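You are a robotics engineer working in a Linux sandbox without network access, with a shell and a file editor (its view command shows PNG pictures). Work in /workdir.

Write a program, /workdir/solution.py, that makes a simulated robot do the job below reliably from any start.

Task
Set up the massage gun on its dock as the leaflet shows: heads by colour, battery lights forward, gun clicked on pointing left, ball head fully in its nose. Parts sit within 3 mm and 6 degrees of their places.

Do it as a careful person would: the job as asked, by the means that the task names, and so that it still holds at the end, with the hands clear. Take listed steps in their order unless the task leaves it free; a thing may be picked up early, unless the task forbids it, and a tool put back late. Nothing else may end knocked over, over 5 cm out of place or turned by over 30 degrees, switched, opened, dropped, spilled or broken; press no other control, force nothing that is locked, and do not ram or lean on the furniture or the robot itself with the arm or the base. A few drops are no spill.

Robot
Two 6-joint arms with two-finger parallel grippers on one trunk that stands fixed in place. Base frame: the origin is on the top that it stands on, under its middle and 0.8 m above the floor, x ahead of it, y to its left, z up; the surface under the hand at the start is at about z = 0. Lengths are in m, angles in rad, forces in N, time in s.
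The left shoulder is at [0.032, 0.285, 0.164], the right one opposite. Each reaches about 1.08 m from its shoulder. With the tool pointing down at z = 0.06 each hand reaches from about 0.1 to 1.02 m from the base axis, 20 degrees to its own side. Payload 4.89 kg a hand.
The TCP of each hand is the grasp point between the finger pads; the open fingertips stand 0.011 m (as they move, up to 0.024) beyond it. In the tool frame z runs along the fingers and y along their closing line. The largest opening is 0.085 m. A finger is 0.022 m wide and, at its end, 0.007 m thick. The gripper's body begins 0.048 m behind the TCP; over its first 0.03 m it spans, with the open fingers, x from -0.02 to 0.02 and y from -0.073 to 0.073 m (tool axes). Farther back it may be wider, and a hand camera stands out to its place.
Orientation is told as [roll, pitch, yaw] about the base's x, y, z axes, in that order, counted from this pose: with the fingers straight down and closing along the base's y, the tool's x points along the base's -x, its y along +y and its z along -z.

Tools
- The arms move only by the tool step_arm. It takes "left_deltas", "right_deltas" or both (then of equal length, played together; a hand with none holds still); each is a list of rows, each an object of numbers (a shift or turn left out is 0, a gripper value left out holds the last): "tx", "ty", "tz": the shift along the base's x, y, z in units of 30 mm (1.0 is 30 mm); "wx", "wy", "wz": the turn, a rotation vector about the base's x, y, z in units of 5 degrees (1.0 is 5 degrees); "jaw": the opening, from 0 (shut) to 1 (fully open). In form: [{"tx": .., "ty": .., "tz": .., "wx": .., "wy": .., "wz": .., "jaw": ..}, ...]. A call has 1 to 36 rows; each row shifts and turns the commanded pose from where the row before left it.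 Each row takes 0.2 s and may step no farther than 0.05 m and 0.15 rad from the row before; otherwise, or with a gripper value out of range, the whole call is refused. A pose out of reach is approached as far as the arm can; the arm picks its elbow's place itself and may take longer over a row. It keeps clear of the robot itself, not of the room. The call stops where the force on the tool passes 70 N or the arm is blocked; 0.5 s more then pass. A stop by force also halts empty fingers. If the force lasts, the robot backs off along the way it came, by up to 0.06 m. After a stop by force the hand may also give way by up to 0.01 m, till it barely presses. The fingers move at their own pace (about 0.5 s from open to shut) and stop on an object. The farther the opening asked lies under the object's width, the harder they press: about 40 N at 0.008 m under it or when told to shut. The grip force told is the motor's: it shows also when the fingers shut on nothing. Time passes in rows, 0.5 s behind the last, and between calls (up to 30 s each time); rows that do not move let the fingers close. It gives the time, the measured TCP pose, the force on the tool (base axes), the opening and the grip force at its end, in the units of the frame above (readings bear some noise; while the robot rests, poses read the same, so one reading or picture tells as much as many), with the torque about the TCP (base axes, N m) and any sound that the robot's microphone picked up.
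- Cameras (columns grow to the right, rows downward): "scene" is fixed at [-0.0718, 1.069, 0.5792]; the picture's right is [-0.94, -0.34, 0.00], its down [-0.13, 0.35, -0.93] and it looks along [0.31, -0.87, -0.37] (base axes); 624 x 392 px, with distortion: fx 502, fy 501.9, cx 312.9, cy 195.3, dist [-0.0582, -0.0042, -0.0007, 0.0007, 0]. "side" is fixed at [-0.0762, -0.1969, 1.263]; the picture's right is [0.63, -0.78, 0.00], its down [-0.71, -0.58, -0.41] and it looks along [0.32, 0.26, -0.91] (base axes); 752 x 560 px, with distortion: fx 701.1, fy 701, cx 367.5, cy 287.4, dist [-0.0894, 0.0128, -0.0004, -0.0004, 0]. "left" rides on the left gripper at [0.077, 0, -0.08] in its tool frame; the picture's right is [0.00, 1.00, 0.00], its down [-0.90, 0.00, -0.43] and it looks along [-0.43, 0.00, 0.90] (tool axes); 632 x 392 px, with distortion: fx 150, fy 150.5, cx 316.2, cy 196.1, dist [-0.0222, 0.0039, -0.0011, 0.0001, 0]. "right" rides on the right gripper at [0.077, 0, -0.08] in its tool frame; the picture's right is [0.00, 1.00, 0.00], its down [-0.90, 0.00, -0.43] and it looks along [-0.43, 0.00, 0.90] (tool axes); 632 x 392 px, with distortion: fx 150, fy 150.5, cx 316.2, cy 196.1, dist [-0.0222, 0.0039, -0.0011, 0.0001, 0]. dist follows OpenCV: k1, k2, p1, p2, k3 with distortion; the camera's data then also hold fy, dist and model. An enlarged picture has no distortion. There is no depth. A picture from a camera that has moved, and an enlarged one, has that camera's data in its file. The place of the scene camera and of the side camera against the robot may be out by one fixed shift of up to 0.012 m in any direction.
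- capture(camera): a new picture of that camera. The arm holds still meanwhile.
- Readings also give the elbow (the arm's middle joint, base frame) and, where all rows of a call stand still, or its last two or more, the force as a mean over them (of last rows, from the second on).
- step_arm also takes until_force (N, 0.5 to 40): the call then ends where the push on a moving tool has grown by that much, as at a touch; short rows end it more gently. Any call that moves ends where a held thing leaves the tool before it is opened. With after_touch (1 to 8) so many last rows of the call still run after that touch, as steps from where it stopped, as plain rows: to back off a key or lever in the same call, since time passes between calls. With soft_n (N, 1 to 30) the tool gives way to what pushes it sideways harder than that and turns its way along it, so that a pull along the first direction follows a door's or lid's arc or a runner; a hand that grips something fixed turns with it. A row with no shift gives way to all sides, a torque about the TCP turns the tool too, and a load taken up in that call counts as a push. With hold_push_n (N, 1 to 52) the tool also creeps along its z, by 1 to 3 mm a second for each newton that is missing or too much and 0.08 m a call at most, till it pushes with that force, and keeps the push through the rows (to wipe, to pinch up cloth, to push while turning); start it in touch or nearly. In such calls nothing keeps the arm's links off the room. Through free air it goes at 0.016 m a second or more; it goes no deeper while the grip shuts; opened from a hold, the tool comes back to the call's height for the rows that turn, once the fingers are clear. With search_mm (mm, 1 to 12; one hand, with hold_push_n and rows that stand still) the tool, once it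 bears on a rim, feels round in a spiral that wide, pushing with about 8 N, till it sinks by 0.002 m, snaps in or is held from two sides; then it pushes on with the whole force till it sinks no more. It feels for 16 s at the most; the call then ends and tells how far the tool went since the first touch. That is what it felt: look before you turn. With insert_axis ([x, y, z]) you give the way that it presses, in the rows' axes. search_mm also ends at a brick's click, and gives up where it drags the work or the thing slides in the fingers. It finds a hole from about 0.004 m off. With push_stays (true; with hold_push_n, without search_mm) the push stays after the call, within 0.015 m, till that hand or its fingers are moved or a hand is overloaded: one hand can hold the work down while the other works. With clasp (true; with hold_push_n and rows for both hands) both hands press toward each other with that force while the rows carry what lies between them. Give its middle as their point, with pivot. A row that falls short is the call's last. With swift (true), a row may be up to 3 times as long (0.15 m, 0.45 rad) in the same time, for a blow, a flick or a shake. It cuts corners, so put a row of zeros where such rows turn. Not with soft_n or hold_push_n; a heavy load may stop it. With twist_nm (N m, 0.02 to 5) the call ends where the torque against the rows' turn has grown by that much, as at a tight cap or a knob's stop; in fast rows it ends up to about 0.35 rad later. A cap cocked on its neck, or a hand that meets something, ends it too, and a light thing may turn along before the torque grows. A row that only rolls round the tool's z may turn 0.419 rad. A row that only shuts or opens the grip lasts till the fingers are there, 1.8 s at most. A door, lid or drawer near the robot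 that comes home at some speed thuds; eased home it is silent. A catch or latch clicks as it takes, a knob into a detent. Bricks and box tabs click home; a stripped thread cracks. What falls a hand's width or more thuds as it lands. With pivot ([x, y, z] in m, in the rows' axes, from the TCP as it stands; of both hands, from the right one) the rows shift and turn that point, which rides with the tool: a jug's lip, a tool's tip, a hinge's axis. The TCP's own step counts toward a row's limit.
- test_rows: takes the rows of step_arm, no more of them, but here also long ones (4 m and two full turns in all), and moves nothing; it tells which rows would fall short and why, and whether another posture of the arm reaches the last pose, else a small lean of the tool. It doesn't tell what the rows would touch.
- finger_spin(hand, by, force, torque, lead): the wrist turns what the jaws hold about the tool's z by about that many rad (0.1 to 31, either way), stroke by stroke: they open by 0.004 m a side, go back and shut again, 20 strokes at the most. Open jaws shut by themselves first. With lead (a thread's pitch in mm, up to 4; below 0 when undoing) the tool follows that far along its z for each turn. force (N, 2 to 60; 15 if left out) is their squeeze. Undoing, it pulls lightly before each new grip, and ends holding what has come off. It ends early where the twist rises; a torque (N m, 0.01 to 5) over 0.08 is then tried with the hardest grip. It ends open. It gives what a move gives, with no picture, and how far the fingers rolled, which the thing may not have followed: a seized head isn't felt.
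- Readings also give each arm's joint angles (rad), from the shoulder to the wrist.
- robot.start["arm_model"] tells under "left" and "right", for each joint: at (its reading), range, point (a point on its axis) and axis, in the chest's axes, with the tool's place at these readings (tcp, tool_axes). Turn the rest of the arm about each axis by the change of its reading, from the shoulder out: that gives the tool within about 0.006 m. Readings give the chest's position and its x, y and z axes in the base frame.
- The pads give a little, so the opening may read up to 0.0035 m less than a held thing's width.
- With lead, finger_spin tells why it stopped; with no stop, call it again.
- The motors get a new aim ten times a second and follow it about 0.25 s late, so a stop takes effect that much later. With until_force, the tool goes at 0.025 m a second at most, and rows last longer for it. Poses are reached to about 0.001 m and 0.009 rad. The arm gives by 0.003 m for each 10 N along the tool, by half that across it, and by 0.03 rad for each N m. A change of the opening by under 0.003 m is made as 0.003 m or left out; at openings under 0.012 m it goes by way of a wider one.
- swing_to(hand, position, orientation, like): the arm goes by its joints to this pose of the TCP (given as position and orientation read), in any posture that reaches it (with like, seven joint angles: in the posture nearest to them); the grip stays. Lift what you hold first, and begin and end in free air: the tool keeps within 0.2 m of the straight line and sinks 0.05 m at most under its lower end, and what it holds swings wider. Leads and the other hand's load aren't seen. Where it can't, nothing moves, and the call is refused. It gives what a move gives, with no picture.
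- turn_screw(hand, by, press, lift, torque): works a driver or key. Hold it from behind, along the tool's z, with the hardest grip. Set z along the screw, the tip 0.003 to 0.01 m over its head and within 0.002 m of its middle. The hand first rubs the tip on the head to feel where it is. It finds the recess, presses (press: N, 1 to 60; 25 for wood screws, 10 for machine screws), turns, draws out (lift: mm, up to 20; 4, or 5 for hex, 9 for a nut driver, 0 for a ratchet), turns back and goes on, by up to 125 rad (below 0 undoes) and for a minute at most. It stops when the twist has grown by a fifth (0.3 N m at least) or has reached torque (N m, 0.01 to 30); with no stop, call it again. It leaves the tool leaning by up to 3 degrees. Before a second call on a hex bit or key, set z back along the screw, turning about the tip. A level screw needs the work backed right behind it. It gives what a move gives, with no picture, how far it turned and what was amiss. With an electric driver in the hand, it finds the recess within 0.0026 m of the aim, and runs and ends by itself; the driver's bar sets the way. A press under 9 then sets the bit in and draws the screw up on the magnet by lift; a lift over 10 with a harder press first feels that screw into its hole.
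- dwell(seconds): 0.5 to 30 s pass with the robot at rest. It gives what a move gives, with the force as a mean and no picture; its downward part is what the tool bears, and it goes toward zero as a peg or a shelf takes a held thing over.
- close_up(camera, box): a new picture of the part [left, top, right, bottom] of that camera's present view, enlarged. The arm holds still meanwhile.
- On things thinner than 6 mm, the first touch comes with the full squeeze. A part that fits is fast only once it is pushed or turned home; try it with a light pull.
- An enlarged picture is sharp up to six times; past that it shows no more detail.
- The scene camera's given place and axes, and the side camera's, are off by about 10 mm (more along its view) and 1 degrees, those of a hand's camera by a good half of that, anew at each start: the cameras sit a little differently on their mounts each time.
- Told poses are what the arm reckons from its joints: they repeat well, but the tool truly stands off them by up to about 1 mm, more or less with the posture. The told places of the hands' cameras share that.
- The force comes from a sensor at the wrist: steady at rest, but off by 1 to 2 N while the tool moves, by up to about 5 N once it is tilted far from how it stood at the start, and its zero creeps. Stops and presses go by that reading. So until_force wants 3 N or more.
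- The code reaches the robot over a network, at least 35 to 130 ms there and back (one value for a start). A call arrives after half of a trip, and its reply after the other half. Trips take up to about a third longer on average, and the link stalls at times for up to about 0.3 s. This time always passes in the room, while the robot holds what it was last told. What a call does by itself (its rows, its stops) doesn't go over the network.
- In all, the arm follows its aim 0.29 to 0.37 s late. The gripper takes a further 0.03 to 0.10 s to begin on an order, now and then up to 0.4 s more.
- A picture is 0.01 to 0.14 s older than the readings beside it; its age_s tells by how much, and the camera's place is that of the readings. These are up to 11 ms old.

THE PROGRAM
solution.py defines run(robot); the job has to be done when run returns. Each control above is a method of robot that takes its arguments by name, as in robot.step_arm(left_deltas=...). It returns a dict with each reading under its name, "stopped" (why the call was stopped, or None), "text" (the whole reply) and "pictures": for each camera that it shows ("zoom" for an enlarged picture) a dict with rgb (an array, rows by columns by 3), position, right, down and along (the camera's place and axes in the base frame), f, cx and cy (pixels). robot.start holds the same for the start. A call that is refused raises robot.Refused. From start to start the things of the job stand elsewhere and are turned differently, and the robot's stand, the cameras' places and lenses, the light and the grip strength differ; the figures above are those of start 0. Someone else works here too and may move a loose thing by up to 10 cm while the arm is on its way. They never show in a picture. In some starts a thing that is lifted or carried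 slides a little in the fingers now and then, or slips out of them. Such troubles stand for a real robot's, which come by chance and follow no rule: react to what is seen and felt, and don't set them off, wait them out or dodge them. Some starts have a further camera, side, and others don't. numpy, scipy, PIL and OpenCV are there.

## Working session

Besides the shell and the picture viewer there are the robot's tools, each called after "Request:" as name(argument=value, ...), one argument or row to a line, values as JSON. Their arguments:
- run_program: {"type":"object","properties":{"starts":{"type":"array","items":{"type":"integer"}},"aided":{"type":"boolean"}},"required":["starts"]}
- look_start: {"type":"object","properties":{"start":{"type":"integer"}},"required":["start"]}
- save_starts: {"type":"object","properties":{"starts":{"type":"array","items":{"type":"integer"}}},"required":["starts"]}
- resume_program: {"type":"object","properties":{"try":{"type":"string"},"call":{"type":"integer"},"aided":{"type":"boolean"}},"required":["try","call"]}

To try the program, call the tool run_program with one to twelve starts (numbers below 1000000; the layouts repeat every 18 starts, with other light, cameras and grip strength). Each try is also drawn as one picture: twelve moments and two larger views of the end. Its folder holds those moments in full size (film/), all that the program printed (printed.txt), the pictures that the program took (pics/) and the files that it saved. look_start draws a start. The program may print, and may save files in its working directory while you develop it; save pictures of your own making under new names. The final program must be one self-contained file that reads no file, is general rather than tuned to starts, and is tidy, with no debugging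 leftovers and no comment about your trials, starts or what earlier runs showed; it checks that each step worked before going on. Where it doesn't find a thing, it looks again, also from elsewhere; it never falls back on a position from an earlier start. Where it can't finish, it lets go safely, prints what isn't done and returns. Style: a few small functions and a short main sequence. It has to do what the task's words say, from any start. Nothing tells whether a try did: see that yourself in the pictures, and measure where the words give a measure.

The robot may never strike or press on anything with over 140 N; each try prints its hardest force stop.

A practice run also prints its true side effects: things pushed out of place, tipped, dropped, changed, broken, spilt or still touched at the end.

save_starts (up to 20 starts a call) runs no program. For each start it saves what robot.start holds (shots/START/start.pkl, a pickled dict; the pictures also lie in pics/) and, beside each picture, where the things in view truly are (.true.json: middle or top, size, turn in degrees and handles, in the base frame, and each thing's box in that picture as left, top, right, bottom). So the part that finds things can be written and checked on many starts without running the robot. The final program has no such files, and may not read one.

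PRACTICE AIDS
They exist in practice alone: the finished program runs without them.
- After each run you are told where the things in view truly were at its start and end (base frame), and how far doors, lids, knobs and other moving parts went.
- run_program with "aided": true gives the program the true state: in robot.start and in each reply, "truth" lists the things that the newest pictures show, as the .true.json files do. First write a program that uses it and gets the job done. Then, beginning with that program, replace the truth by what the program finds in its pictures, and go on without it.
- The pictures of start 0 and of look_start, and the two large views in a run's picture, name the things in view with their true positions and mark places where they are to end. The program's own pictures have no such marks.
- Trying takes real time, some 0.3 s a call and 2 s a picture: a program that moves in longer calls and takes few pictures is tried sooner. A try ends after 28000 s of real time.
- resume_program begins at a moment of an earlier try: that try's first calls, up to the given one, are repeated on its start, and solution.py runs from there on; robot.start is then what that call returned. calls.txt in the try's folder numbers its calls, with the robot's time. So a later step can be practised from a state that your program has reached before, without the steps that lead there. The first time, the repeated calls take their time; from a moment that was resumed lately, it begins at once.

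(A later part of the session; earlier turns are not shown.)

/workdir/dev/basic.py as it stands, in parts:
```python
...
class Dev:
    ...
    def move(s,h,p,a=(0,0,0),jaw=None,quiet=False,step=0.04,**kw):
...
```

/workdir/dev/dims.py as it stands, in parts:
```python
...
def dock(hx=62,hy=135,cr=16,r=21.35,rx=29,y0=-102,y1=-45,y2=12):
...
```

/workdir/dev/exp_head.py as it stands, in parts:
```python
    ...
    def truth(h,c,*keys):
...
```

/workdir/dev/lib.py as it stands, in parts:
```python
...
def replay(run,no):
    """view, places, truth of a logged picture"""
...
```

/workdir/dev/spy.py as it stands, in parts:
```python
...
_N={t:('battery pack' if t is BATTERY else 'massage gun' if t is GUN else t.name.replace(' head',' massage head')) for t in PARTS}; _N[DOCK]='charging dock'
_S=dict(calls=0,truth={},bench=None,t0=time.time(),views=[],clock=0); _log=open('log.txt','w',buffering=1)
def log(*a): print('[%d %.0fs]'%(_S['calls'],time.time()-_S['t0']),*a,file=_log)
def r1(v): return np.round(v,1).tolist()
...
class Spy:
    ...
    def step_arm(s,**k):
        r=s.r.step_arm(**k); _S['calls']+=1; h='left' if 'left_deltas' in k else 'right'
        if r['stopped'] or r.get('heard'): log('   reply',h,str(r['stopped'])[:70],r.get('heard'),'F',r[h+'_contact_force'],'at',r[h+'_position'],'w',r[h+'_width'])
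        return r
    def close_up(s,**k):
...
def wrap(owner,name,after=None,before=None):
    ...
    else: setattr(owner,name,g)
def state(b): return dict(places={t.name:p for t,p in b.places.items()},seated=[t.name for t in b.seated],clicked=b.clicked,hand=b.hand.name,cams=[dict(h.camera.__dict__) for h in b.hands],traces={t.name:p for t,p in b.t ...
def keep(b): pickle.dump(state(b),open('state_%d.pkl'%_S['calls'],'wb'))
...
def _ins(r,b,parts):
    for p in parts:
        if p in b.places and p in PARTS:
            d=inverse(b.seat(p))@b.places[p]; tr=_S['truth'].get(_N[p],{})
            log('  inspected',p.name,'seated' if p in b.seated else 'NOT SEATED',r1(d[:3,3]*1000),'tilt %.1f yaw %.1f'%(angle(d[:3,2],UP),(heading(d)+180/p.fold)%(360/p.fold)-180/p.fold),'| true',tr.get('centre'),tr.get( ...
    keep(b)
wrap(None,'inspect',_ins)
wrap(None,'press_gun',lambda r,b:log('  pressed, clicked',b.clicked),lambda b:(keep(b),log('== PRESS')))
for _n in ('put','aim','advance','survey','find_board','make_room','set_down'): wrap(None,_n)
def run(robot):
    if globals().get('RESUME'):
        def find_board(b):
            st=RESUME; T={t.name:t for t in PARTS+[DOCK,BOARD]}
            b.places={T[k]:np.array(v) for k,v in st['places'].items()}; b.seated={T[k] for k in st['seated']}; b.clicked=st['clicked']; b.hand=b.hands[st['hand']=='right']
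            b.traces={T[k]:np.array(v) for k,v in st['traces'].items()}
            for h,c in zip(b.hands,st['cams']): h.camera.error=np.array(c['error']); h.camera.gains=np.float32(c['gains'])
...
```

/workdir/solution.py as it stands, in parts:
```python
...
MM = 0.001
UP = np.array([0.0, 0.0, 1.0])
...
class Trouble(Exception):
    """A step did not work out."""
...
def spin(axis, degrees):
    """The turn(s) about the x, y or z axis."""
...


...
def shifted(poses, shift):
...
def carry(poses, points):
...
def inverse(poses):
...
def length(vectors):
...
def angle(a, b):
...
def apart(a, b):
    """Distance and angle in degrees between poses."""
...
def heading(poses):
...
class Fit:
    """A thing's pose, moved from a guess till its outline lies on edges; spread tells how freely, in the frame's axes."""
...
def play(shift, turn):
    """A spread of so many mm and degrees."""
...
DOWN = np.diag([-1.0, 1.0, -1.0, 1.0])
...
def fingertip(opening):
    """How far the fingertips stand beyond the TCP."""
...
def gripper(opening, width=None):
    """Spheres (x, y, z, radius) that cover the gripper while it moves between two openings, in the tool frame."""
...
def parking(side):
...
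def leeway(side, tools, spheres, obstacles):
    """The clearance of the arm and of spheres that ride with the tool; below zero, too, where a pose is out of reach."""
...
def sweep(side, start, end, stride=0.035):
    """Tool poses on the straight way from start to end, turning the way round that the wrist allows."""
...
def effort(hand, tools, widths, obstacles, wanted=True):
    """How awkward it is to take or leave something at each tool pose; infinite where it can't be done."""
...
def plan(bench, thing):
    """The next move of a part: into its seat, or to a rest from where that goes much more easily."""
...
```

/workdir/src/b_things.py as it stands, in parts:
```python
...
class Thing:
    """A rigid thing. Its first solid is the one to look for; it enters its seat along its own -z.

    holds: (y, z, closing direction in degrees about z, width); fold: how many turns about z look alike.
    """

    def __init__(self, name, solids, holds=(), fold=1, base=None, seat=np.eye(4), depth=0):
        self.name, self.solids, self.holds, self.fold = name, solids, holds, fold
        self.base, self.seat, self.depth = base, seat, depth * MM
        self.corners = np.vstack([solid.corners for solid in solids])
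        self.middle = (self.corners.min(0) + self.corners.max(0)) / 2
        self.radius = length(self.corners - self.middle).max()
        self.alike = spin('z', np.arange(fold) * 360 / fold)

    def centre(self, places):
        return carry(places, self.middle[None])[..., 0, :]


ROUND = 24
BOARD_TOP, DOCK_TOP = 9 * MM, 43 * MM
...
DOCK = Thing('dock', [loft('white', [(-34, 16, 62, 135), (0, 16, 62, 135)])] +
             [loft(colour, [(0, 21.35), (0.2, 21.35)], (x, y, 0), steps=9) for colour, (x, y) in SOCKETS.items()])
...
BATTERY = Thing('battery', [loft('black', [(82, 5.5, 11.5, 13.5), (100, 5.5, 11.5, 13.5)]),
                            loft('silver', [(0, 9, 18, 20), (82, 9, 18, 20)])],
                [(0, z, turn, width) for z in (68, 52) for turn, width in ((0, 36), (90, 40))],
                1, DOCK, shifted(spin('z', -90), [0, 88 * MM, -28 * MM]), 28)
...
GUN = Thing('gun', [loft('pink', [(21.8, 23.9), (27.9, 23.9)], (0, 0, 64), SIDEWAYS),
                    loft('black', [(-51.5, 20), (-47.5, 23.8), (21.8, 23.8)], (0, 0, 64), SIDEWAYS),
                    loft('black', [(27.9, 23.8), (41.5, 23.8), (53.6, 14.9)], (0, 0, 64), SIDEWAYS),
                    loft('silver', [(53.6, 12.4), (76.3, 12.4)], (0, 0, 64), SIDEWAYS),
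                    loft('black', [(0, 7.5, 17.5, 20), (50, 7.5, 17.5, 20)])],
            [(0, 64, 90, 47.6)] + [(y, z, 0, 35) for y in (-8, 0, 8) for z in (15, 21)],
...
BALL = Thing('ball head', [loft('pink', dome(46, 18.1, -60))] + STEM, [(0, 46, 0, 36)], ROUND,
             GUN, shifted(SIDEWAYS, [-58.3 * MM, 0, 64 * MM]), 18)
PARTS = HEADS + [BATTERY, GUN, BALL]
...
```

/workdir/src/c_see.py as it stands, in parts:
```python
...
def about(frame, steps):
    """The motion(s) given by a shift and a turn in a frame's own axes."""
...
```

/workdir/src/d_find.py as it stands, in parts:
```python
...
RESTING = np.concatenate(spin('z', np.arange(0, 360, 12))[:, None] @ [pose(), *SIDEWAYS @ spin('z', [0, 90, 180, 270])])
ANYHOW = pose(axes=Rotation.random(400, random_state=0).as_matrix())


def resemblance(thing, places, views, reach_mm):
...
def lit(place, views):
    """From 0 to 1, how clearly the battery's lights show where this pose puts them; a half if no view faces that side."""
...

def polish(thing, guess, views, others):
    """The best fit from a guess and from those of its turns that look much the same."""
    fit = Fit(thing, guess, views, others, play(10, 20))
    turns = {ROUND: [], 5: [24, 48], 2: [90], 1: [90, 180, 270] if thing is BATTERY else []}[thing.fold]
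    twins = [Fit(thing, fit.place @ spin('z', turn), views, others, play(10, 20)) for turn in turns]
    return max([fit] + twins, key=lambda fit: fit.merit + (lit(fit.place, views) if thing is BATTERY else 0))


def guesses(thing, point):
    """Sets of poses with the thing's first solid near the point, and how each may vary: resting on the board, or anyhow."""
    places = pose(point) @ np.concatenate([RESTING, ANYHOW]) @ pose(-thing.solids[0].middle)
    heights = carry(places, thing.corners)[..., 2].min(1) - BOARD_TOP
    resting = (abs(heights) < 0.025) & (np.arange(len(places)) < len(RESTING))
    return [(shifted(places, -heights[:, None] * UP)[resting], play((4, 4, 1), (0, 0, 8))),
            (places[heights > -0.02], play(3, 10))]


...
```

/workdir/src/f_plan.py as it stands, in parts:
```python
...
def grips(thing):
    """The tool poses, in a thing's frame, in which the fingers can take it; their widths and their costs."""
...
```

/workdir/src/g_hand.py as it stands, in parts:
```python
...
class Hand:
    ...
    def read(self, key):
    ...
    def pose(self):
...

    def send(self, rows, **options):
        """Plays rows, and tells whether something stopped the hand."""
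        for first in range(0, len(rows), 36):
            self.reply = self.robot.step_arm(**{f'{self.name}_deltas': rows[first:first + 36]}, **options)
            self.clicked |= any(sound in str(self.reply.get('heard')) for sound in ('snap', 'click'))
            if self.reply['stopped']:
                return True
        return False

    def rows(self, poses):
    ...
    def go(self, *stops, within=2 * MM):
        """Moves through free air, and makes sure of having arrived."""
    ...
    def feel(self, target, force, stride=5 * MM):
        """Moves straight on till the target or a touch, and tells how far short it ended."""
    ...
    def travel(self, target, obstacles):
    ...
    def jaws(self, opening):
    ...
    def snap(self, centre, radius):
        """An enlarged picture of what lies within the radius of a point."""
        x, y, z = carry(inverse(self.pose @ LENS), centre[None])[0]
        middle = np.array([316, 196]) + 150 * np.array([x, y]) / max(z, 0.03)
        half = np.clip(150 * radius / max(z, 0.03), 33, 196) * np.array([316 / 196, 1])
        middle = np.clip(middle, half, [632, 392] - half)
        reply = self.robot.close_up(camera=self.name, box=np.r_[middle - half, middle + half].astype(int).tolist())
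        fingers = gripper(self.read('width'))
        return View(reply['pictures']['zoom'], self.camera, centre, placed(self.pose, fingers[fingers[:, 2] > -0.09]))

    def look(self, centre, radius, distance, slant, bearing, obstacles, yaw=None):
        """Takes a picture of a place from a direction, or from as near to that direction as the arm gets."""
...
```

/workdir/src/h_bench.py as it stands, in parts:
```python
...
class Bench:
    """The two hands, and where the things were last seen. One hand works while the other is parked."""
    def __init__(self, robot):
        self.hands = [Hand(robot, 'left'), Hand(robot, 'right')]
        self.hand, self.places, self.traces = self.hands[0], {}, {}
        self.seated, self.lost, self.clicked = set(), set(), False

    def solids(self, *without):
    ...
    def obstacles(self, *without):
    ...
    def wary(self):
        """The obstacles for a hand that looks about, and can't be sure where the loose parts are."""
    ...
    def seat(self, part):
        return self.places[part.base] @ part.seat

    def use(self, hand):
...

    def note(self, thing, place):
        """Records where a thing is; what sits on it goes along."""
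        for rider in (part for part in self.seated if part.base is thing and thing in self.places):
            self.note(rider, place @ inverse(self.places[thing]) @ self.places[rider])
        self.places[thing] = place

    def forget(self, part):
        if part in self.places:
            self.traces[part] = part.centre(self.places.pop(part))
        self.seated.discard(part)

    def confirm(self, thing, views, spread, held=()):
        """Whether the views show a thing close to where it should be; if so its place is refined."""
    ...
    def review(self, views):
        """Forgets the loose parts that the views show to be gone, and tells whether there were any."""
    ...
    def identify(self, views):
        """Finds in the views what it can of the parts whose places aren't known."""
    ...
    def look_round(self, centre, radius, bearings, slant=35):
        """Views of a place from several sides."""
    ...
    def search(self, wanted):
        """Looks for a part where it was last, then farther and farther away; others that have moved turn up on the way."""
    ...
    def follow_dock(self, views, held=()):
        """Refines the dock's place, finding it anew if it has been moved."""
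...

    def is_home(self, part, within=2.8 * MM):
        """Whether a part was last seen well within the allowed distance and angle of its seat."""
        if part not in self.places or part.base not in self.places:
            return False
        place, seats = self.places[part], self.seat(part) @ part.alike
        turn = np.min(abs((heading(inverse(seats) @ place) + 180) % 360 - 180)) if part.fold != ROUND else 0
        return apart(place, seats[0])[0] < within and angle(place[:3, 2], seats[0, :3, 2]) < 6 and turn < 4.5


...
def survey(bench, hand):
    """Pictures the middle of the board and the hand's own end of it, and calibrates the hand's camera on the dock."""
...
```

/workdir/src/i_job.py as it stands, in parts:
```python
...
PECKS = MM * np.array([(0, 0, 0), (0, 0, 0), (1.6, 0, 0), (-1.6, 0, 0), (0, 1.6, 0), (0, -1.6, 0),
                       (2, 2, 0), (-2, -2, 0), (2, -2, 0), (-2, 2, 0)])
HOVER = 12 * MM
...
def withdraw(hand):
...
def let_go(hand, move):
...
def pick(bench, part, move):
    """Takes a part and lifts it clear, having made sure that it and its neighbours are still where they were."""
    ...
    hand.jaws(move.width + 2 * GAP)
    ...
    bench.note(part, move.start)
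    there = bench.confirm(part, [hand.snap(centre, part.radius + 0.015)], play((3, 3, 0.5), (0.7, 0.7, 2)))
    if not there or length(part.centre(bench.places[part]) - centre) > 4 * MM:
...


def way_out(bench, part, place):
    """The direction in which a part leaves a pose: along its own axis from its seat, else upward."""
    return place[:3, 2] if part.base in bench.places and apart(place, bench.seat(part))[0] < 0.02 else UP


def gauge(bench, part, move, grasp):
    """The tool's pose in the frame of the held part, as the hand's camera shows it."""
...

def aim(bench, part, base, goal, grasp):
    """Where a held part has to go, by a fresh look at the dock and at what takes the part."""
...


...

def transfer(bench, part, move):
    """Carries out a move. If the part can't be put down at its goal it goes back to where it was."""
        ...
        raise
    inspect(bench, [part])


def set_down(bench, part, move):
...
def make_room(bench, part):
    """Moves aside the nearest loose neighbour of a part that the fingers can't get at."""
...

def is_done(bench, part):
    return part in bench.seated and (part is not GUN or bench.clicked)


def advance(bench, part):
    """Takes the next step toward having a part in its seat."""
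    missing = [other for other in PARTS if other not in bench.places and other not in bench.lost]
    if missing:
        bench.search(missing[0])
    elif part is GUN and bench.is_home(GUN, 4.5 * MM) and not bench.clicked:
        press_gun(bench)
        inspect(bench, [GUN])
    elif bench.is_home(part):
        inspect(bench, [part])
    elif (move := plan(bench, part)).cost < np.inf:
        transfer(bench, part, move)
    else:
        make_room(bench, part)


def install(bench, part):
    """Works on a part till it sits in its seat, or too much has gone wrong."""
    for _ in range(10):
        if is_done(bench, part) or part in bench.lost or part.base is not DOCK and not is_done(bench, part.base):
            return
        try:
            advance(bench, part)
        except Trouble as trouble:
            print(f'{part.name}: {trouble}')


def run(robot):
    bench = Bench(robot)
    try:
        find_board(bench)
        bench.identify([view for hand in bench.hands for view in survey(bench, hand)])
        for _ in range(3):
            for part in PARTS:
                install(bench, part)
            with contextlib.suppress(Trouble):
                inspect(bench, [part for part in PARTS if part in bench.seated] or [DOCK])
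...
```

View /workdir/view/a.png

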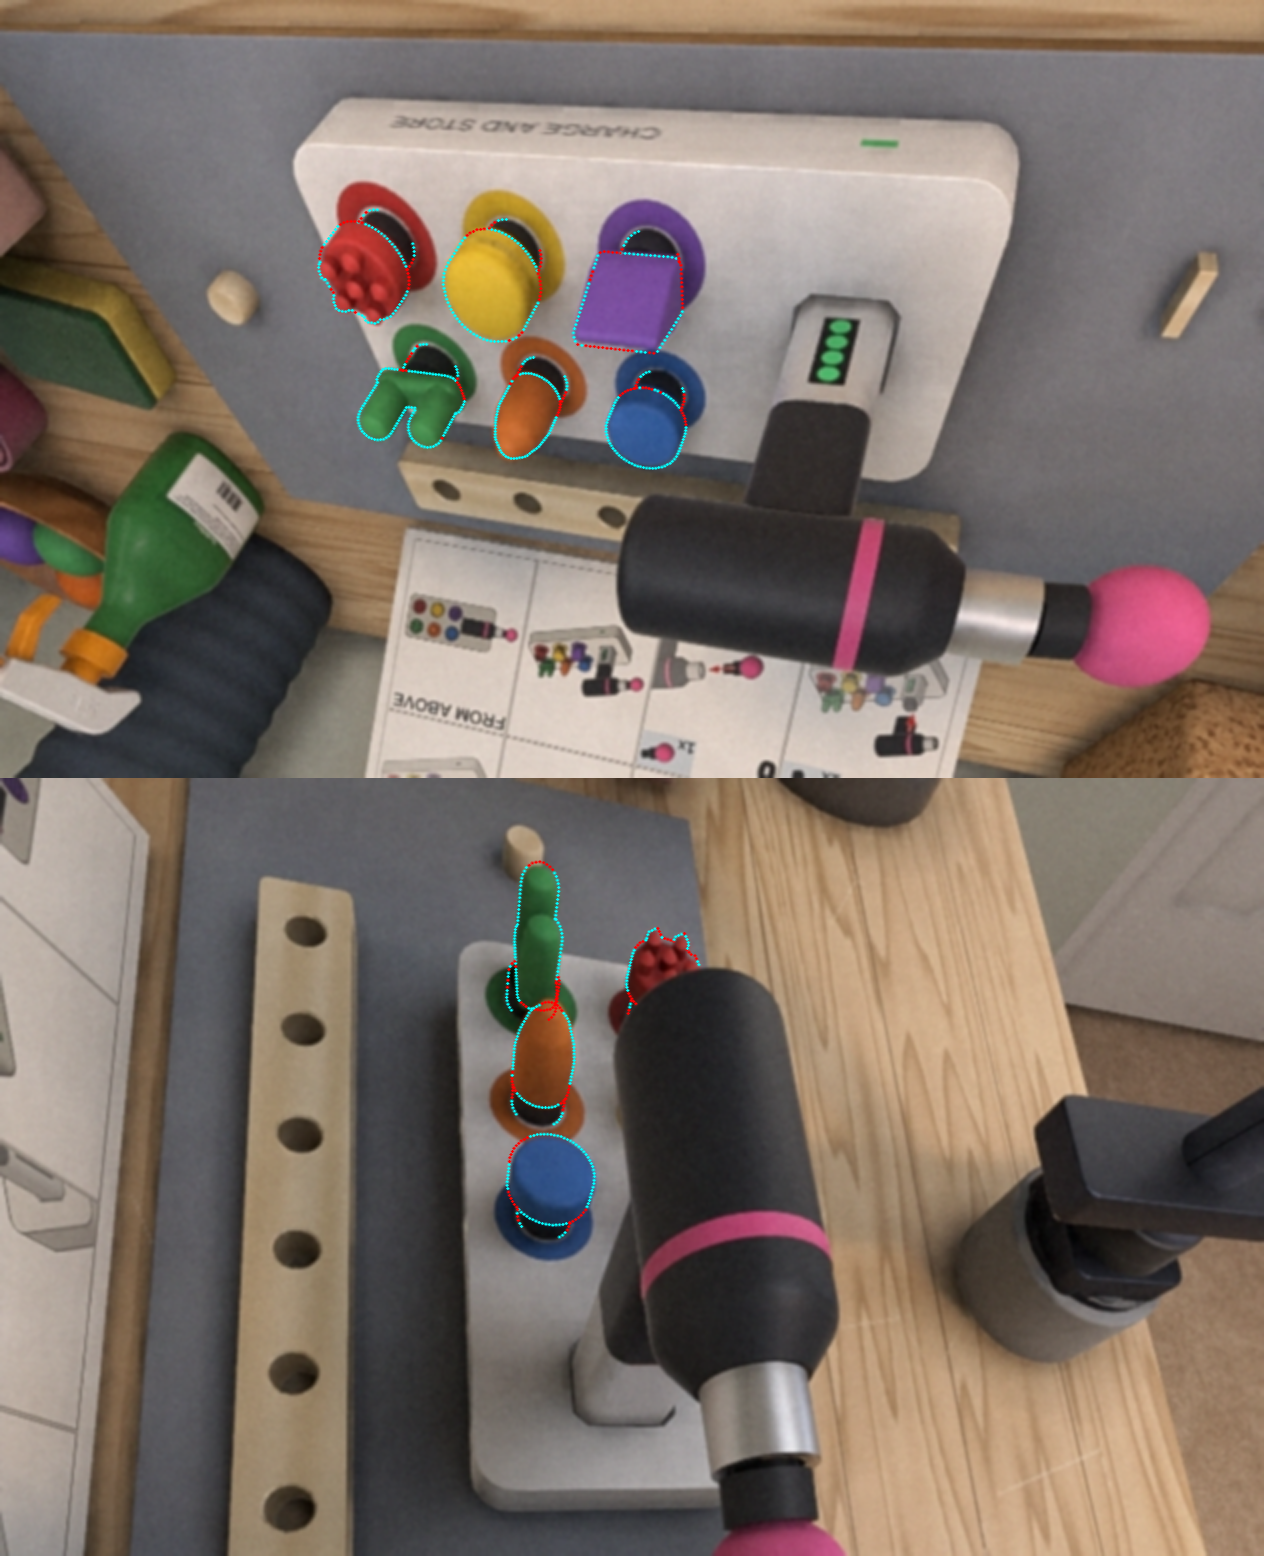

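```bash
cd /workdir; cat > /tmp/a.py <<'E'
exec(open('/workdir/dev/lib.py').read())
S=pickle.load(open('runs/008_start4/shots.pkl','rb')); print([s['tag'] for s in S])
ims=[]
for s in S:
    if s['tag'] in('cushion','cushion_own','cushion massage head') or 'cushion' in s['tag']:
        im=s['pic']['rgb'] if 'pic' in s else s['rgb']; ims.append(im[...,::-1])
cv2.imwrite('view/a.png',np.hstack(ims[:2])); print(len(ims),ims[0].shape)
E
python3 /tmp/a.py; grep -n cushion runs/017_start4/log.txt | head -12 | cut -c1-170
```

```text
['dock', 'dock', 'dock', 'dock', 'dock', 'dock', 'bullet', 'bullet', 'bullet', 'bullet_own', 'wedge', 'wedge', 'wedge', 'wedge_own', 'spiked', 'spiked', 'spiked', 'spiked_own', 'flat', 'flat', 'flat', 'flat_own', 'cushion', 'cushion', 'cushion', 'cushion_own', 'fork', 'fork', 'fork', 'fork_own']
4 (389, 632, 3)
7:[46 122s]   find cushion head 22 merit 0.82 err [-0.4, 1.4, -0.7] tilt 1.1/0 at [0.395, -0.082, 0.04]
56:[126 346s] == MOVE cushion head right cost 1.1 w 34 lean 1/0 from [0.395, -0.082, 0.04] to [0.236, -0.044, 0.052] cam [-0.7, -0.7, -0.0]
57:[129 352s]   confirm cushion head True [129] share 1.00 vis 142 err [0.4, 1.8, -0.5] tilt 1.1/0
65:[147 396s]   confirm cushion head True [145, 147] share 0.86 vis 271 err [-0.0, 0.4, -1.3] tilt 0.5/0
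66:[147 397s]   inspected cushion head seated [0.5, -0.2, -0.8] tilt 0.6 yaw 0.2 | true [0.236, -0.045, 0.053] -77.0 0
139:[277 726s]   confirm cushion head True [275, 277] share 0.83 vis 132 err [-0.2, -0.8, -2.0] tilt 1.2/0
148:[277 726s]   inspected cushion head seated [0.3, -0.1, -1.9] tilt 1.1 yaw -0.7 | true [0.236, -0.045, 0.053] -77.0 0
169:[303 793s]   confirm cushion head True [301, 303] share 0.74 vis 145 err [0.5, -1.0, -2.8] tilt 0.5/0
178:[303 794s]   inspected cushion head seated [0.9, 0.5, -2.6] tilt 0.5 yaw -1.3 | true [0.236, -0.045, 0.053] -77.0 0
224:[369 946s]   confirm cushion head True [367, 369] share 0.83 vis 133 err [1.0, -1.6, -2.7] tilt 0.6/0
233:[369 946s]   inspected cushion head NOT SEATED [1.2, 1.1, -3.0] tilt 0.5 yaw -1.3 | true [0.236, -0.045, 0.053] -77.0 0
```

View /workdir/view/a.png

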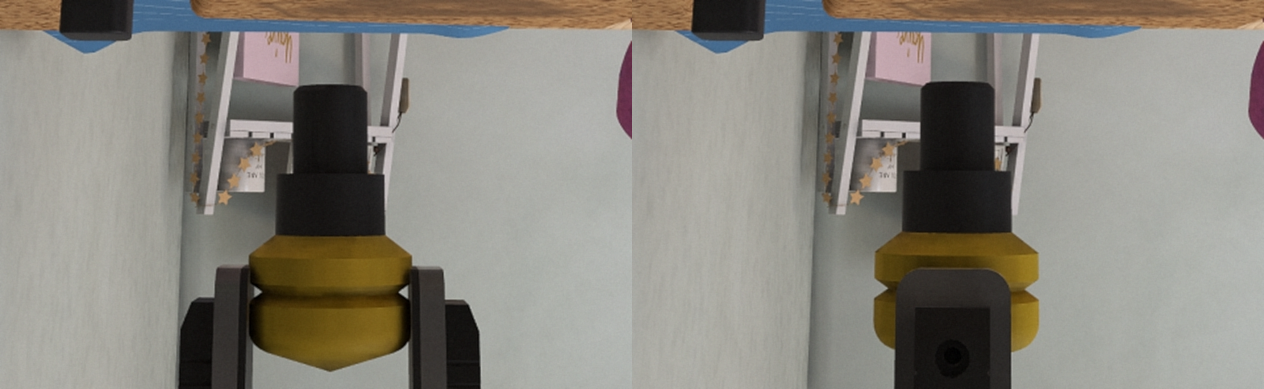

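```bash
cd /workdir; cat > /tmp/ed.py <<'E'
import sys
def sub(f,old,new,n=1):
    p='/workdir/'+f; s=open(p).read()
    assert s.count(old)>=1, ('missing',f,old[:60])
    assert n==0 or s.count(old)==n, ('count',s.count(old),f,old[:60])
    open(p,'w').write(s.replace(old,new))
def between(f,start,end,new):
    p='/workdir/'+f; s=open(p).read(); a=s.index(start); b=s.index(end,a+1) if end else len(s)
    open(p,'w').write(s[:a]+new+s[b:])
E
cp /tmp/ed.py dev/ed.py; cat > /tmp/e.py <<'E'
exec(open('/workdir/dev/ed.py').read())
sub('src/b_things.py','''    holds: (y, z, closing direction in degrees about z, width); fold: how many turns about z look alike.
''','''    holds: (y, z, closing direction in degrees about z, width); fold: how many turns about z look alike;
    seat: its place on its base, kept as seen from the dock; depth: how far it goes in there.
''')
sub('src/b_things.py','self.base, self.seat, self.depth = base, seat, depth * MM','self.base, self.seat, self.depth = base, base.seat @ seat if base else seat, depth * MM')
between('src/d_find.py','def polish(','def guesses(','''def polish(thing, guess, views, others):
    """The best fit from a guess and from those of its turns that look much the same; plumb, if that fits as well."""
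    fit = Fit(thing, guess, views, others, play(10, 20))
    turns = {ROUND: [], 5: [24, 48], 2: [90], 1: [90, 180, 270] if thing is BATTERY else []}[thing.fold]
    twins = [Fit(thing, fit.place @ spin('z', turn), views, others, play(10, 20)) for turn in turns]
    fit = max([fit] + twins, key=lambda fit: fit.merit + (lit(fit.place, views) if thing is BATTERY else 0))
    if angle(fit.place[:3, 2], UP) > 8:
        return fit
    plumb = pose(thing.centre(fit.place)) @ spin('z', heading(fit.place)) @ pose(-thing.middle)
    return max(Fit(thing, plumb, views, others, STANDING), fit, key=lambda other: other.merit - 0.07 * (other is fit))


''')
sub('src/d_find.py','''ANYHOW = pose(axes=Rotation.random(400, random_state=0).as_matrix())
''','''ANYHOW = pose(axes=Rotation.random(400, random_state=0).as_matrix())
STANDING = play(3, (0.03, 0.03, 6))
''')
sub('src/g_hand.py','''    def send(self, rows, **options):
        """Plays rows, and tells whether something stopped the hand."""
        for first in range(0, len(rows), 36):
            self.reply = self.robot.step_arm(**{f'{self.name}_deltas': rows[first:first + 36]}, **options)
            self.clicked |= any(sound in str(self.reply.get('heard')) for sound in ('snap', 'click'))
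''','''    def call(self, control, **arguments):
        try:
            reply = control(**arguments)
        except self.robot.Refused as refusal:
            raise Trouble(f'the robot refused: {refusal}') from refusal
        self.clicked |= any(sound in str(reply.get('heard')) for sound in ('snap', 'click'))
        return reply

    def send(self, rows, **options):
        """Plays rows, and tells whether something stopped the hand."""
        for first in range(0, len(rows), 36):
            self.reply = self.call(self.robot.step_arm, **{f'{self.name}_deltas': rows[first:first + 36]}, **options)
''')
sub('src/g_hand.py','''        reply = self.robot.close_up(camera=self.name, box=np.r_[middle - half, middle + half].astype(int).tolist())
''','''        reply = self.call(self.robot.close_up, camera=self.name, box=np.r_[middle - half, middle + half].astype(int).tolist())
''')
sub('src/h_bench.py','self.seated, self.lost, self.clicked = set(), set(), False','self.seated, self.pressed, self.lost = set(), set(), set()')
sub('src/h_bench.py','return self.places[part.base] @ part.seat','return self.places[DOCK] @ part.seat')
between('src/h_bench.py','    def note(','    def forget(','''    def note(self, thing, place):
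        """Records where a thing is; the seated parts go along with the dock."""
        motion = place @ inverse(self.places[thing])
        for rider in {thing} | (self.seated if thing is DOCK else set()):
            self.places[rider] = motion @ self.places[rider]

''')
between('src/h_bench.py','    def is_home(','def find_board(','''    def is_home(self, part):
        """Whether a part was last seen in its seat. The gun and the ball head get more room, being pressed home by feel."""
        if part not in self.places:
            return False
        place, seats, room = self.places[part], self.seat(part) @ part.alike, 1.7 if part in (GUN, BALL) else 1
        x, y, z = part.centre(place) - part.centre(seats[0])
        turn = np.min(abs((heading(inverse(seats) @ place) + 180) % 360 - 180)) if part.fold != ROUND else 0
        return length([x, y, max(z, z + 2 * MM if z < -2 * MM else 0)]) < 2.7 * MM * room \\
            and angle(place[:3, 2], seats[0, :3, 2]) < 6 * room and turn < 4.5


''')
sub('src/h_bench.py','length([x, y, max(z, z + 2 * MM if z < -2 * MM else 0)])','length([x, y, max(z, z / 3, key=float)])')
sub('src/h_bench.py','max(z, z / 3, key=float)','max(z, z / 3)')
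sub('src/i_job.py',"play((3, 3, 0.5), (0.7, 0.7, 2))","play((3, 3, 0.3), (0.1, 0.1, 2))")
sub('src/i_job.py',"return place[:3, 2] if part.base in bench.places and apart(place, bench.seat(part))[0] < 0.02 else UP","return place[:3, 2] if apart(place, bench.seat(part))[0] < 0.02 else UP")
between('src/i_job.py','def aim(','def transfer(','''def aim(bench, part, goal, grasp):
    """Looks afresh at the dock; gives a held part's seat as it now stands, and where the opening that takes it is."""
    hand, on_dock = bench.hand, inverse(bench.places[DOCK]) @ goal
    held = [(solid, hand.pose @ inverse(grasp)) for solid in part.solids]
    bench.follow_dock([hand.snap(np.r_[goal[:2, 3], DOCK_TOP], 0.11)], held)
    goal = bench.places[DOCK] @ on_dock
    if part is not BALL:
        return goal, goal
    if not bench.confirm(GUN, [hand.snap(goal[:3, 3], 0.06)], play(1, (0.1, 0.1, 0.7)), held):
        raise Trouble('the gun was not seen where it had been')
    return goal, bench.places[GUN] @ inverse(bench.seat(GUN)) @ goal


def put(bench, part, move, goal):
    """Brings a held part to a pose, feels it in, trying round about if it lands on a rim, and lets go."""
    hand, grasp, out = move.hand, move.grasp, way_out(bench, part, goal)
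    in_nose = part is BALL and out is not UP
    force, beyond = (3, 3 * MM) if in_nose else (6, 4 * MM)
    hand.travel(shifted(goal, out * (part.depth + HOVER)) @ grasp, bench.obstacles())
    for peck in PECKS:
        grasp = gauge(bench, part, move, grasp)
        goal, entry = (goal, goal) if out is UP else aim(bench, part, goal, grasp)
        target = entry @ pose(peck) @ grasp
        if leeway(hand.side, target[None], gripper(move.width), bench.obstacles())[0] < -MM:
            raise Trouble(f'the {part.name} has slid too far in the fingers')
        hand.go(shifted(target, out * (part.depth + 5 * MM)), within=MM)
        hand.clicked = False
        if hand.feel(shifted(target, -out * beyond), force, MM) < beyond + 5 * MM:
            break
        hand.go(shifted(target, out * (part.depth + HOVER)))
    else:
        raise Trouble(f'the {part.name} would not go in')
    if in_nose:
        hand.feel(goal @ grasp, 10, MM)
    bench.pressed = bench.pressed - {BALL} | ({GUN} if part is GUN and hand.clicked else set())
    bench.places[part] = goal
    let_go(hand, move)


def press(bench, part):
    """With the shut fingertips, presses the gun down till it clicks, or the ball head into the nose till it bears."""
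    if part is GUN:
        way, beyond, touch = -UP, 6 * MM, bench.places[GUN] @ pose([0, 0, 0.088 + fingertip(0)])
    else:
        way, beyond = bench.places[GUN][:3, 0], 16 * MM
        touch = pose(carry(bench.places[BALL], 46 * MM * UP[None])[0] - 0.029 * way + 0.013 * UP, bench.places[GUN][:3, :3])
    tools = touch @ spin('z', [0, 180] + [90, 270] * (part is GUN)) @ DOWN
    fronts = shifted(tools, -0.012 * way)
    costs = [effort(hand, fronts, np.zeros(len(tools)), bench.obstacles()) + (hand is not bench.hand) for hand in bench.hands]
    side, turn = np.unravel_index(np.argmin(costs), np.shape(costs))
    hand = bench.use(bench.hands[side])
    hand.jaws(0)
    hand.travel(fronts[turn], bench.obstacles())
    hand.clicked = False
    bears = MM < hand.feel(shifted(tools[turn], beyond * way), 4, MM) < beyond + 4 * MM
    for _ in range(12 if bears and part is GUN else 0):
        if not hand.clicked and length(hand.read('contact_force')) < 58:
            hand.send([{'tz': -0.05}, {'tz': -0.05}, {}])
    hand.send(hand.rows(sweep(hand.side, hand.pose, fronts[turn], 4 * MM if part is GUN else MM)))
    if hand.clicked if part is GUN else bears:
        bench.pressed.add(part)
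    withdraw(hand)
    hand.jaws(0.085)


def inspect(bench, parts):
    """Looks at parts from several sides, and records which of them sit in their seats."""
    centre = np.mean([part.centre(bench.places[part]) for part in parts], 0)
    bearings = (180, -90, 0) if len(parts) > 1 else (180, 70 * np.sign(centre[1] - bench.places[DOCK][1, 3]))
    views = bench.look_round(centre, 0.11 + 0.005 * len(parts), bearings, 42)
    bench.follow_dock(views)
    for part in parts:
        there = bench.confirm(part, views, play(3, 6) if part is BALL else STANDING)
        bench.seated.discard(part)
        if not there or part is BATTERY and lit(bench.places[part], views) < 0.3:
            bench.forget(part)
        elif bench.is_home(part):
            bench.seated.add(part)
    bench.review(views)


''')
sub('src/i_job.py','''        raise
    inspect(bench, [part])
''','''        raise
    if not bench.is_home(part):
        bench.forget(part)
''')
between('src/i_job.py','def is_done(',None,'''def is_done(bench, part):
    return part in bench.seated and (part in bench.pressed or part not in (GUN, BALL))


def advance(bench, part):
    """Takes the next step toward having a part in its seat."""
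    missing = [other for other in PARTS if other not in bench.places and other not in bench.lost]
    if missing:
        bench.search(missing[0])
    elif bench.is_home(part) and part in bench.seated:
        press(bench, part)
        inspect(bench, [part])
    elif bench.is_home(part):
        inspect(bench, [part])
    elif (move := plan(bench, part)).cost < np.inf:
        transfer(bench, part, move)
    else:
        make_room(bench, part)


def install(bench, part):
    """Works on a part till it sits in its seat, or too much has gone wrong."""
    for _ in range(14):
        if is_done(bench, part) or part in bench.lost or part.base is not DOCK and not is_done(bench, part.base):
            return
        try:
            advance(bench, part)
        except Trouble as trouble:
            print(f'{part.name}: {trouble}')


def run(robot):
    bench = Bench(robot)
    try:
        find_board(bench)
        bench.identify([view for hand in bench.hands for view in survey(bench, hand)])
        for _ in range(3):
            for part in PARTS:
                install(bench, part)
            with contextlib.suppress(Trouble):
                if bench.seated:
                    inspect(bench, [part for part in PARTS if part in bench.seated])
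            if all(is_done(bench, part) for part in PARTS):
                break
        bench.hand.travel(parking(bench.hand.side), bench.wary())
    except Trouble as trouble:
        print(f'Stopped: {trouble}')
    undone = [part.name for part in PARTS if not is_done(bench, part)]
    print('Not done: ' + ', '.join(undone) if undone else 'The massage gun is set up.')
''')
# spy
sub('dev/spy.py',"clicked=b.clicked,","pressed=[t.name for t in b.pressed],")
sub('dev/spy.py',"b.clicked=st['clicked'];","b.pressed={T[k] for k in st.get('pressed',['gun']*st.get('clicked',0))};")
sub('dev/spy.py',"wrap(None,'press_gun',lambda r,b:log('  pressed, clicked',b.clicked),lambda b:(keep(b),log('== PRESS')))","wrap(None,'press',lambda r,b,p:log('  pressed',p in b.pressed),lambda b,p:(keep(b),log('== PRESS',p.name)))")
sub('dev/spy.py',"r1(d[:3,3]*1000),'tilt","r1((p.centre(b.places[p])-p.centre(b.seat(p)))*1000),'tilt")
sub('dev/spy.py',"tr.get('yaw'),tr.get('tilt'))","tr.get('yaw'),tr.get('tilt'),r1((inverse(b.places[GUN]@inverse(GUN.seat)@BALL.seat)@b.places[p])[:3,3]*1000) if p is BALL else '')")
sub('dev/spy.py',"if r['stopped'] or r.get('heard'): log(","if r['stopped'] and 'changed by as mu' not in r['stopped'] or r.get('heard'): log(")
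E
python3 /tmp/e.py; grep -n "max(z" src/h_bench.py
cat > dev/resume.py <<'E'
# usage: python3 dev/resume.py RUN CALL [extra]  -> builds solution.py that starts from the logged state
import sys,pickle,glob,subprocess,numpy as np
st=pickle.load(open(glob.glob('/workdir/runs/%s*/state_%s.pkl'%(sys.argv[1],sys.argv[2]))[0],'rb'))
def plain(x): return {k:plain(v) for k,v in x.items()} if isinstance(x,dict) else [plain(v) for v in x] if isinstance(x,list) else x.tolist() if isinstance(x,np.ndarray) else x
open('/tmp/resume_state.py','w').write('\nRESUME=%r\n'%plain(st))
subprocess.run(['/workdir/dev/build.sh','dev/spy.py','/tmp/resume_state.py']+sys.argv[3:])
E
python3 dev/resume.py 017 228; sed -n 226,231p runs/017_start4/calls.txt | cut -c1-150
```

```text
110:        return length([x, y, max(z, z / 3)]) < 2.7 * MM * room \
1322 solution.py
226 511.6 s close_up
227 517.2 s step_arm
228 517.3 s close_up
229 524.1 s step_arm
230 525.6 s step_arm
231 531.4 s step_arm
```

Request:
resume_program(
  try="017_start4",
  call=228,
  aided=true,
)

```text
start 4: the program ran to its end; ended at 623 s after 42 calls; force stops 0; side effects: none; picture: runs/018_start4/film.png
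truly, at the start (base frame, m): flat massage head middle [0.395, -0.028, 0.037], turned -90.0 degrees; bullet massage head middle [0.395, 0.138, 0.047], turned -90.0 degrees; fork massage head middle [0.395, -0.138, 0.047], turned -90.0 degrees; wedge massage head middle [0.395, 0.082, 0.046], turned -90.0 degrees; cushion massage head middle [0.395, -0.083, 0.041], turned -90.0 degrees; spiked massage head middle [0.395, 0.027, 0.041], turned -90.0 degrees; battery pack middle [0.448, 0.267, 0.059], turned -1.0 degrees; ball massage head middle [0.25, 0.231, 0.029], turned -90.0 degrees; massage gun middle [0.278, -0.232, 0.053], turned 0.0 degrees; mat spray trigger middle [0.41, -0.369, 0.18], turned to -0.0 degrees (shut 0.0, open 20.0); foam roller middle [0.58, -0.41, 0.165], turned 0.0 degrees; mat spray middle [0.44, -0.365, 0.112], turned 8.0 degrees; massage gun leaflet middle [0.568, 0.0, 0.133], turned -90.0 degrees; sponge middle [0.325, -0.375, 0.016]; add key middle [0.231, -0.355, 0.059], slid to -0.0 (shut 0.0, open 0.002); start key middle [0.231, -0.395, 0.059], slid to -0.0 (shut 0.0, open 0.002)
truly, at the end (base frame, m): flat massage head middle [0.294, 0.012, 0.049], turned -99.0 degrees; bullet massage head middle [0.294, -0.045, 0.059], turned -88.0 degrees; fork massage head middle [0.295, -0.102, 0.059], turned -90.0 degrees; wedge massage head middle [0.236, 0.012, 0.058], turned -90.0 degrees; cushion massage head middle [0.236, -0.045, 0.053], turned -77.0 degrees; spiked massage head middle [0.236, -0.102, 0.053], turned -91.0 degrees; battery pack middle [0.265, 0.088, 0.065], turned -90.0 degrees; ball massage head middle [0.265, 0.179, 0.159], turned 162.0 degrees; massage gun middle [0.265, 0.1, 0.141], turned -90.0 degrees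; foam roller middle [0.58, -0.41, 0.165], turned 0.0 degrees; mat spray trigger middle [0.41, -0.369, 0.18], turned to -0.0 degrees (shut 0.0, open 20.0); massage ball middle [0.532, -0.622, 0.038], turned 0.0 degrees; massage ball middle [0.532, -0.558, 0.038], turned 0.0 degrees; massage ball middle [0.587, -0.59, 0.038], turned 0.0 degrees; ball bowl middle [0.55, -0.59, 0.028], turned 0.0 degrees; stretch strap middle [0.381, -0.549, 0.019], its own corners [[0.218, -0.515, 0.002], [0.411, -0.57, 0.001], [0.411, -0.57, 0.041], [0.218, -0.475, 0.002]], 21% lying open
truly, parts that move: mat spray trigger turns from 0 (shut) to 20 (open) degrees: -0 at the start, -0 to -0 on the way, -0 at the end; add key slides from 0 (shut) to 2 (open) mm: -0 at the start, -0 to -0 on the way, -0 at the end; start key slides from 0 (shut) to 2 (open) mm: -0 at the start, -0 to -0 on the way, -0 at the end; middle bench drawer slides from 0 (shut) to 360 (open) mm: 0 at the start, 0 to 0 on the way, 0 at the end; clear key slides from 0 (shut) to 2 (open) mm: -0 at the start, -0 to -0 on the way, -0 at the end
The massage gun is set up.
```

```bash
cd /workdir; cut -c1-190 runs/018_start4/log.txt
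```

```text
[0 684s] == MOVE ball head left cost 5.7 w 36 lean 13/0 from [0.25, 0.231, 0.03] to [0.264, 0.179, 0.161] cam [0.0, 1.0, 0.0]
[4 697s]   confirm ball head True [4] share 0.89 vis 202 err [-0.2, -0.2, 0.5] tilt 89.8/90
[9 702s]   feel short 0.9 off [0.9, -0.2, 0.1] F [-0.6, -1.1, 1.4]
[11 707s]   picked w 0.0361 grip 37.6
[13 712s]   gauge [13] shares [0.77, 0.54] vis 178 tip shift [-0.4, -0.0, 0.3] rot [0.0, 0.2, -0.0] err [-0.4, -0.4, 0.5] tilt 89.7/90
[14 713s]   confirm dock True [14] share 0.88 vis 170 err [-0.4, -0.7, -0.0] tilt 0.1/0 dyaw -0.2
[15 714s]   confirm gun True [15] share 0.54 vis 419 err [-1.0, -0.5, 0.6] tilt 0.4/0 dyaw -1.9
[17 728s]   feel short 0.7 off [-0.1, 0.5, 0.4] F [-1.1, 2.2, 0.8]
[18 732s]   feel short 0.3 off [-0.1, -0.3, -0.2] F [-0.7, 0.8, 1.3]
[25 751s]   confirm dock True [22, 25] share 0.96 vis 1030 err [-0.5, -0.2, 0.7] tilt 0.1/0 dyaw -0.0
[25 751s]   confirm ball head True [22, 25] share 0.96 vis 336 err [-1.1, 0.3, 0.3] tilt 95.7/96
[25 751s]   inspected ball head seated [0.2, 1.3, -2.5] tilt 5.8 yaw -1.6 | true [0.266, 0.179, 0.159] 161.0 96 [-0.2, 0.5, 1.7]
[25 751s] == PRESS ball head
[28 771s]   feel short 13.3 off [0.9, 13.2, 1.1] F [-0.9, 1.0, -0.3]
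[31 780s]   pressed True
[35 794s]   confirm dock True [33, 35] share 0.98 vis 1493 err [-0.5, -0.2, 0.7] tilt 0.1/0 dyaw -0.0
[35 794s]   confirm ball head True [33, 35] share 0.98 vis 332 err [-0.5, 0.0, -0.0] tilt 96.2/96
[35 794s]   inspected ball head seated [-0.2, 1.0, -2.9] tilt 6.3 yaw -1.3 | true [0.265, 0.179, 0.159] 162.0 96 [-0.4, 0.0, 1.4]
[41 809s]   confirm dock True [37, 39, 41] share 0.97 vis 3577 err [-0.4, -0.1, 0.3] tilt 0.1/0 dyaw -0.1
[41 809s]   confirm fork head True [37, 39, 41] share 0.71 vis 430 err [-1.1, 0.2, -1.0] tilt 0.3/0 dyaw 0.9
[41 809s]   confirm bullet head True [37, 39, 41] share 0.74 vis 356 err [-0.3, 0.3, -0.7] tilt 1.0/0
[41 809s]   confirm flat head True [37, 39, 41] share 0.83 vis 378 err [-1.1, 0.0, -0.6] tilt 0.5/0
[41 810s]   confirm spiked head True [37, 39, 41] share 0.67 vis 375 err [-0.4, -0.4, -1.2] tilt 1.2/0 dyaw -0.4
[41 810s]   confirm cushion head True [37, 39, 41] share 0.77 vis 415 err [-0.5, -0.5, -0.9] tilt 0.6/0
[41 810s]   confirm wedge head True [37, 39, 41] share 0.56 vis 442 err [-0.5, 0.6, -0.5] tilt 2.5/0 dyaw 0.3
[41 810s]   confirm battery True [37, 39, 41] share 0.91 vis 253 err [-0.4, 0.1, -0.4] tilt 0.4/0 dyaw -1.0
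[41 810s]   confirm gun True [37, 39, 41] share 0.80 vis 1574 err [-0.6, 1.0, 0.2] tilt 0.4/0 dyaw -0.0
[41 810s]   confirm ball head True [37, 39, 41] share 0.88 vis 288 err [-0.6, 0.2, -0.2] tilt 95.6/96
[41 810s]   inspected fork head seated [0.3, 0.3, -0.6] tilt 0.3 yaw 0.9 | true [0.295, -0.102, 0.059] -90.0 0 
[41 810s]   inspected bullet head seated [0.1, 0.4, -0.8] tilt 1.0 yaw 0.7 | true [0.294, -0.045, 0.059] -88.0 0 
[41 810s]   inspected flat head seated [-0.7, 0.1, -0.9] tilt 0.4 yaw 0.6 | true [0.294, 0.012, 0.049] -99.0 0 
[41 810s]   inspected spiked head seated [0.1, -0.3, -0.8] tilt 1.3 yaw -1.4 | true [0.236, -0.102, 0.053] -91.0 0 
[41 810s]   inspected cushion head seated [-0.1, -0.4, -1.1] tilt 0.6 yaw -1.2 | true [0.236, -0.045, 0.053] -77.0 0 
[41 810s]   inspected wedge head seated [-0.2, 0.7, -0.8] tilt 2.4 yaw 0.4 | true [0.236, 0.012, 0.058] -90.0 0 
[41 810s]   inspected battery seated [-0.2, 0.2, -0.7] tilt 0.3 yaw -0.9 | true [0.265, 0.088, 0.065] -90.0 0 
[41 810s]   inspected gun seated [-0.4, 0.8, -0.1] tilt 0.4 yaw 0.0 | true [0.265, 0.1, 0.141] -90.0 0 
[41 810s]   inspected ball head seated [-0.5, 1.1, -2.6] tilt 5.7 yaw -1.9 | true [0.265, 0.179, 0.159] 162.0 96 [0.4, -0.0, 0.5]
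[42 817s] END
```

```bash
cd /workdir; cat > /tmp/a.py <<'E'
exec(open('/workdir/dev/lib.py').read())
v=replay('018',33); print(v.truth[BALL]); print(v.truth[GUN]); print(v.focal,v.size)
ims=[]
for n in (22,33):
    v=replay('018',n); t=v.truth[BALL]; im=np.ascontiguousarray(v.s['pic']['rgb'][...,::-1]); b=t.get('box')
    if b: cv2.rectangle(im,tuple(map(int,b[:2])),tuple(map(int,b[2:])),(255,255,0),1)
    ims.append(im)
cv2.imwrite('view/a.png',np.hstack(ims))
E
python3 /tmp/a.py
```

```text
{'name': 'ball massage head', 'centre': [0.265, 0.179, 0.159], 'size': [0.036, 0.036, 0.064], 'yaw': 162.0, 'tilt': 96, 'foot_top_z': [0.133, 0.184]}
{'name': 'massage gun', 'centre': [0.265, 0.1, 0.141], 'size': [0.128, 0.048, 0.088], 'yaw': -90.0, 'tilt': 0, 'foot_top_z': [0.097, 0.185]}
428.4 [632 389]
```

View /workdir/view/a.png

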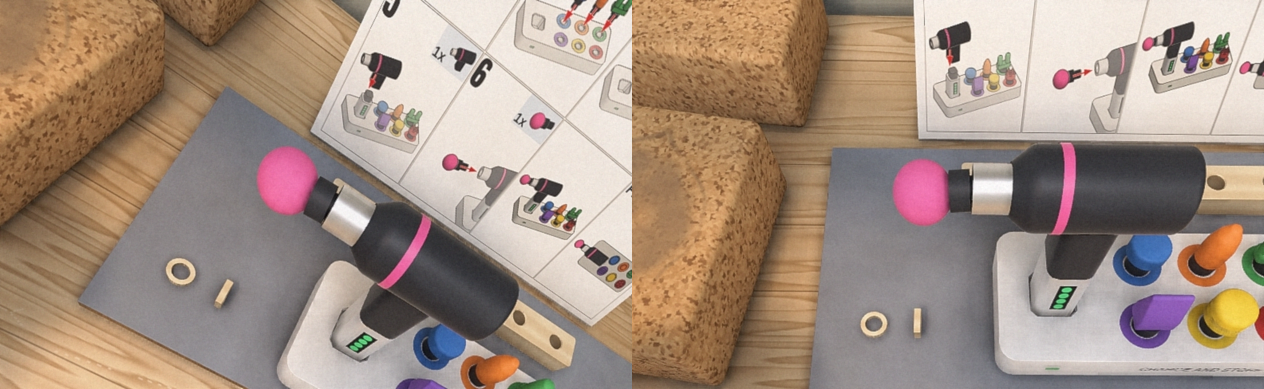

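```bash
cd /workdir; cat > dev/exp4.py <<'E'

def measure(b,tag):
    h=b.hand; c=carry(b.places[GUN],np.array([[-0.082,0,0.064]]))[0]; out=[]
    V=[v for bearing in (180,) for v in h.look(c,0.04,0.15,62,bearing,b.obstacles(),0)]
    g=Fit(GUN,b.places[GUN],V,b.solids(GUN),play((0.02,2,2),(1,0.02,0.02))).place
    f=Fit(BALL,b.places[BALL],V,b.solids(BALL),play((0.02,2,2),(3,0.02,0.02))).place
    d=inverse(g@inverse(GUN.seat)@BALL.seat)@f; tr=_S['truth'][_N[BALL]]
    log('MEASURE',tag,[v.no for v in V],'tilt %.2f gun %.2f out %.2f'%(angle(f[:3,2],UP),angle(-g[:3,0],UP),d[2,3]*1000),tr['tilt'],tr['yaw'],tr['foot_top_z'],tr['centre'])
def _run(robot):
    b=Bench(robot); find_board(b)
    transfer(b,BALL,plan(b,BALL)); inspect(b,[BALL]); measure(b,'put')
    press(b,BALL); measure(b,'pressed')
    h=b.hand; grasps,widths,costs=grips(BALL)
    for k in range(7):
        seat=b.seat(BALL); c=carry(seat,np.array([[0,0,0.046]]))[0]
        tool=pose(c+0.011*UP)@spin('z',-90)@DOWN
        h.jaws(0.046); h.travel(shifted(tool,0.04*UP),b.obstacles()); h.go(shifted(tool,[0,0.001,-0.0025])); h.jaws(0.027)
        h.go(tool); turned=about(pose(c),[0,0,0,0,np.radians(4),0])@tool
        h.go(turned); h.feel(shifted(turned,[0,-0.003,0]),4,MM); h.feel(shifted(turned,[0,0.002*(k==6),0]),10,MM); h.jaws(0.046); withdraw(h)
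        measure(b,'roll%d'%k)
    press(b,BALL); measure(b,'pressed')
E
python3 dev/resume.py 017 228 dev/exp4.py
```

```text
1343 solution.py
```

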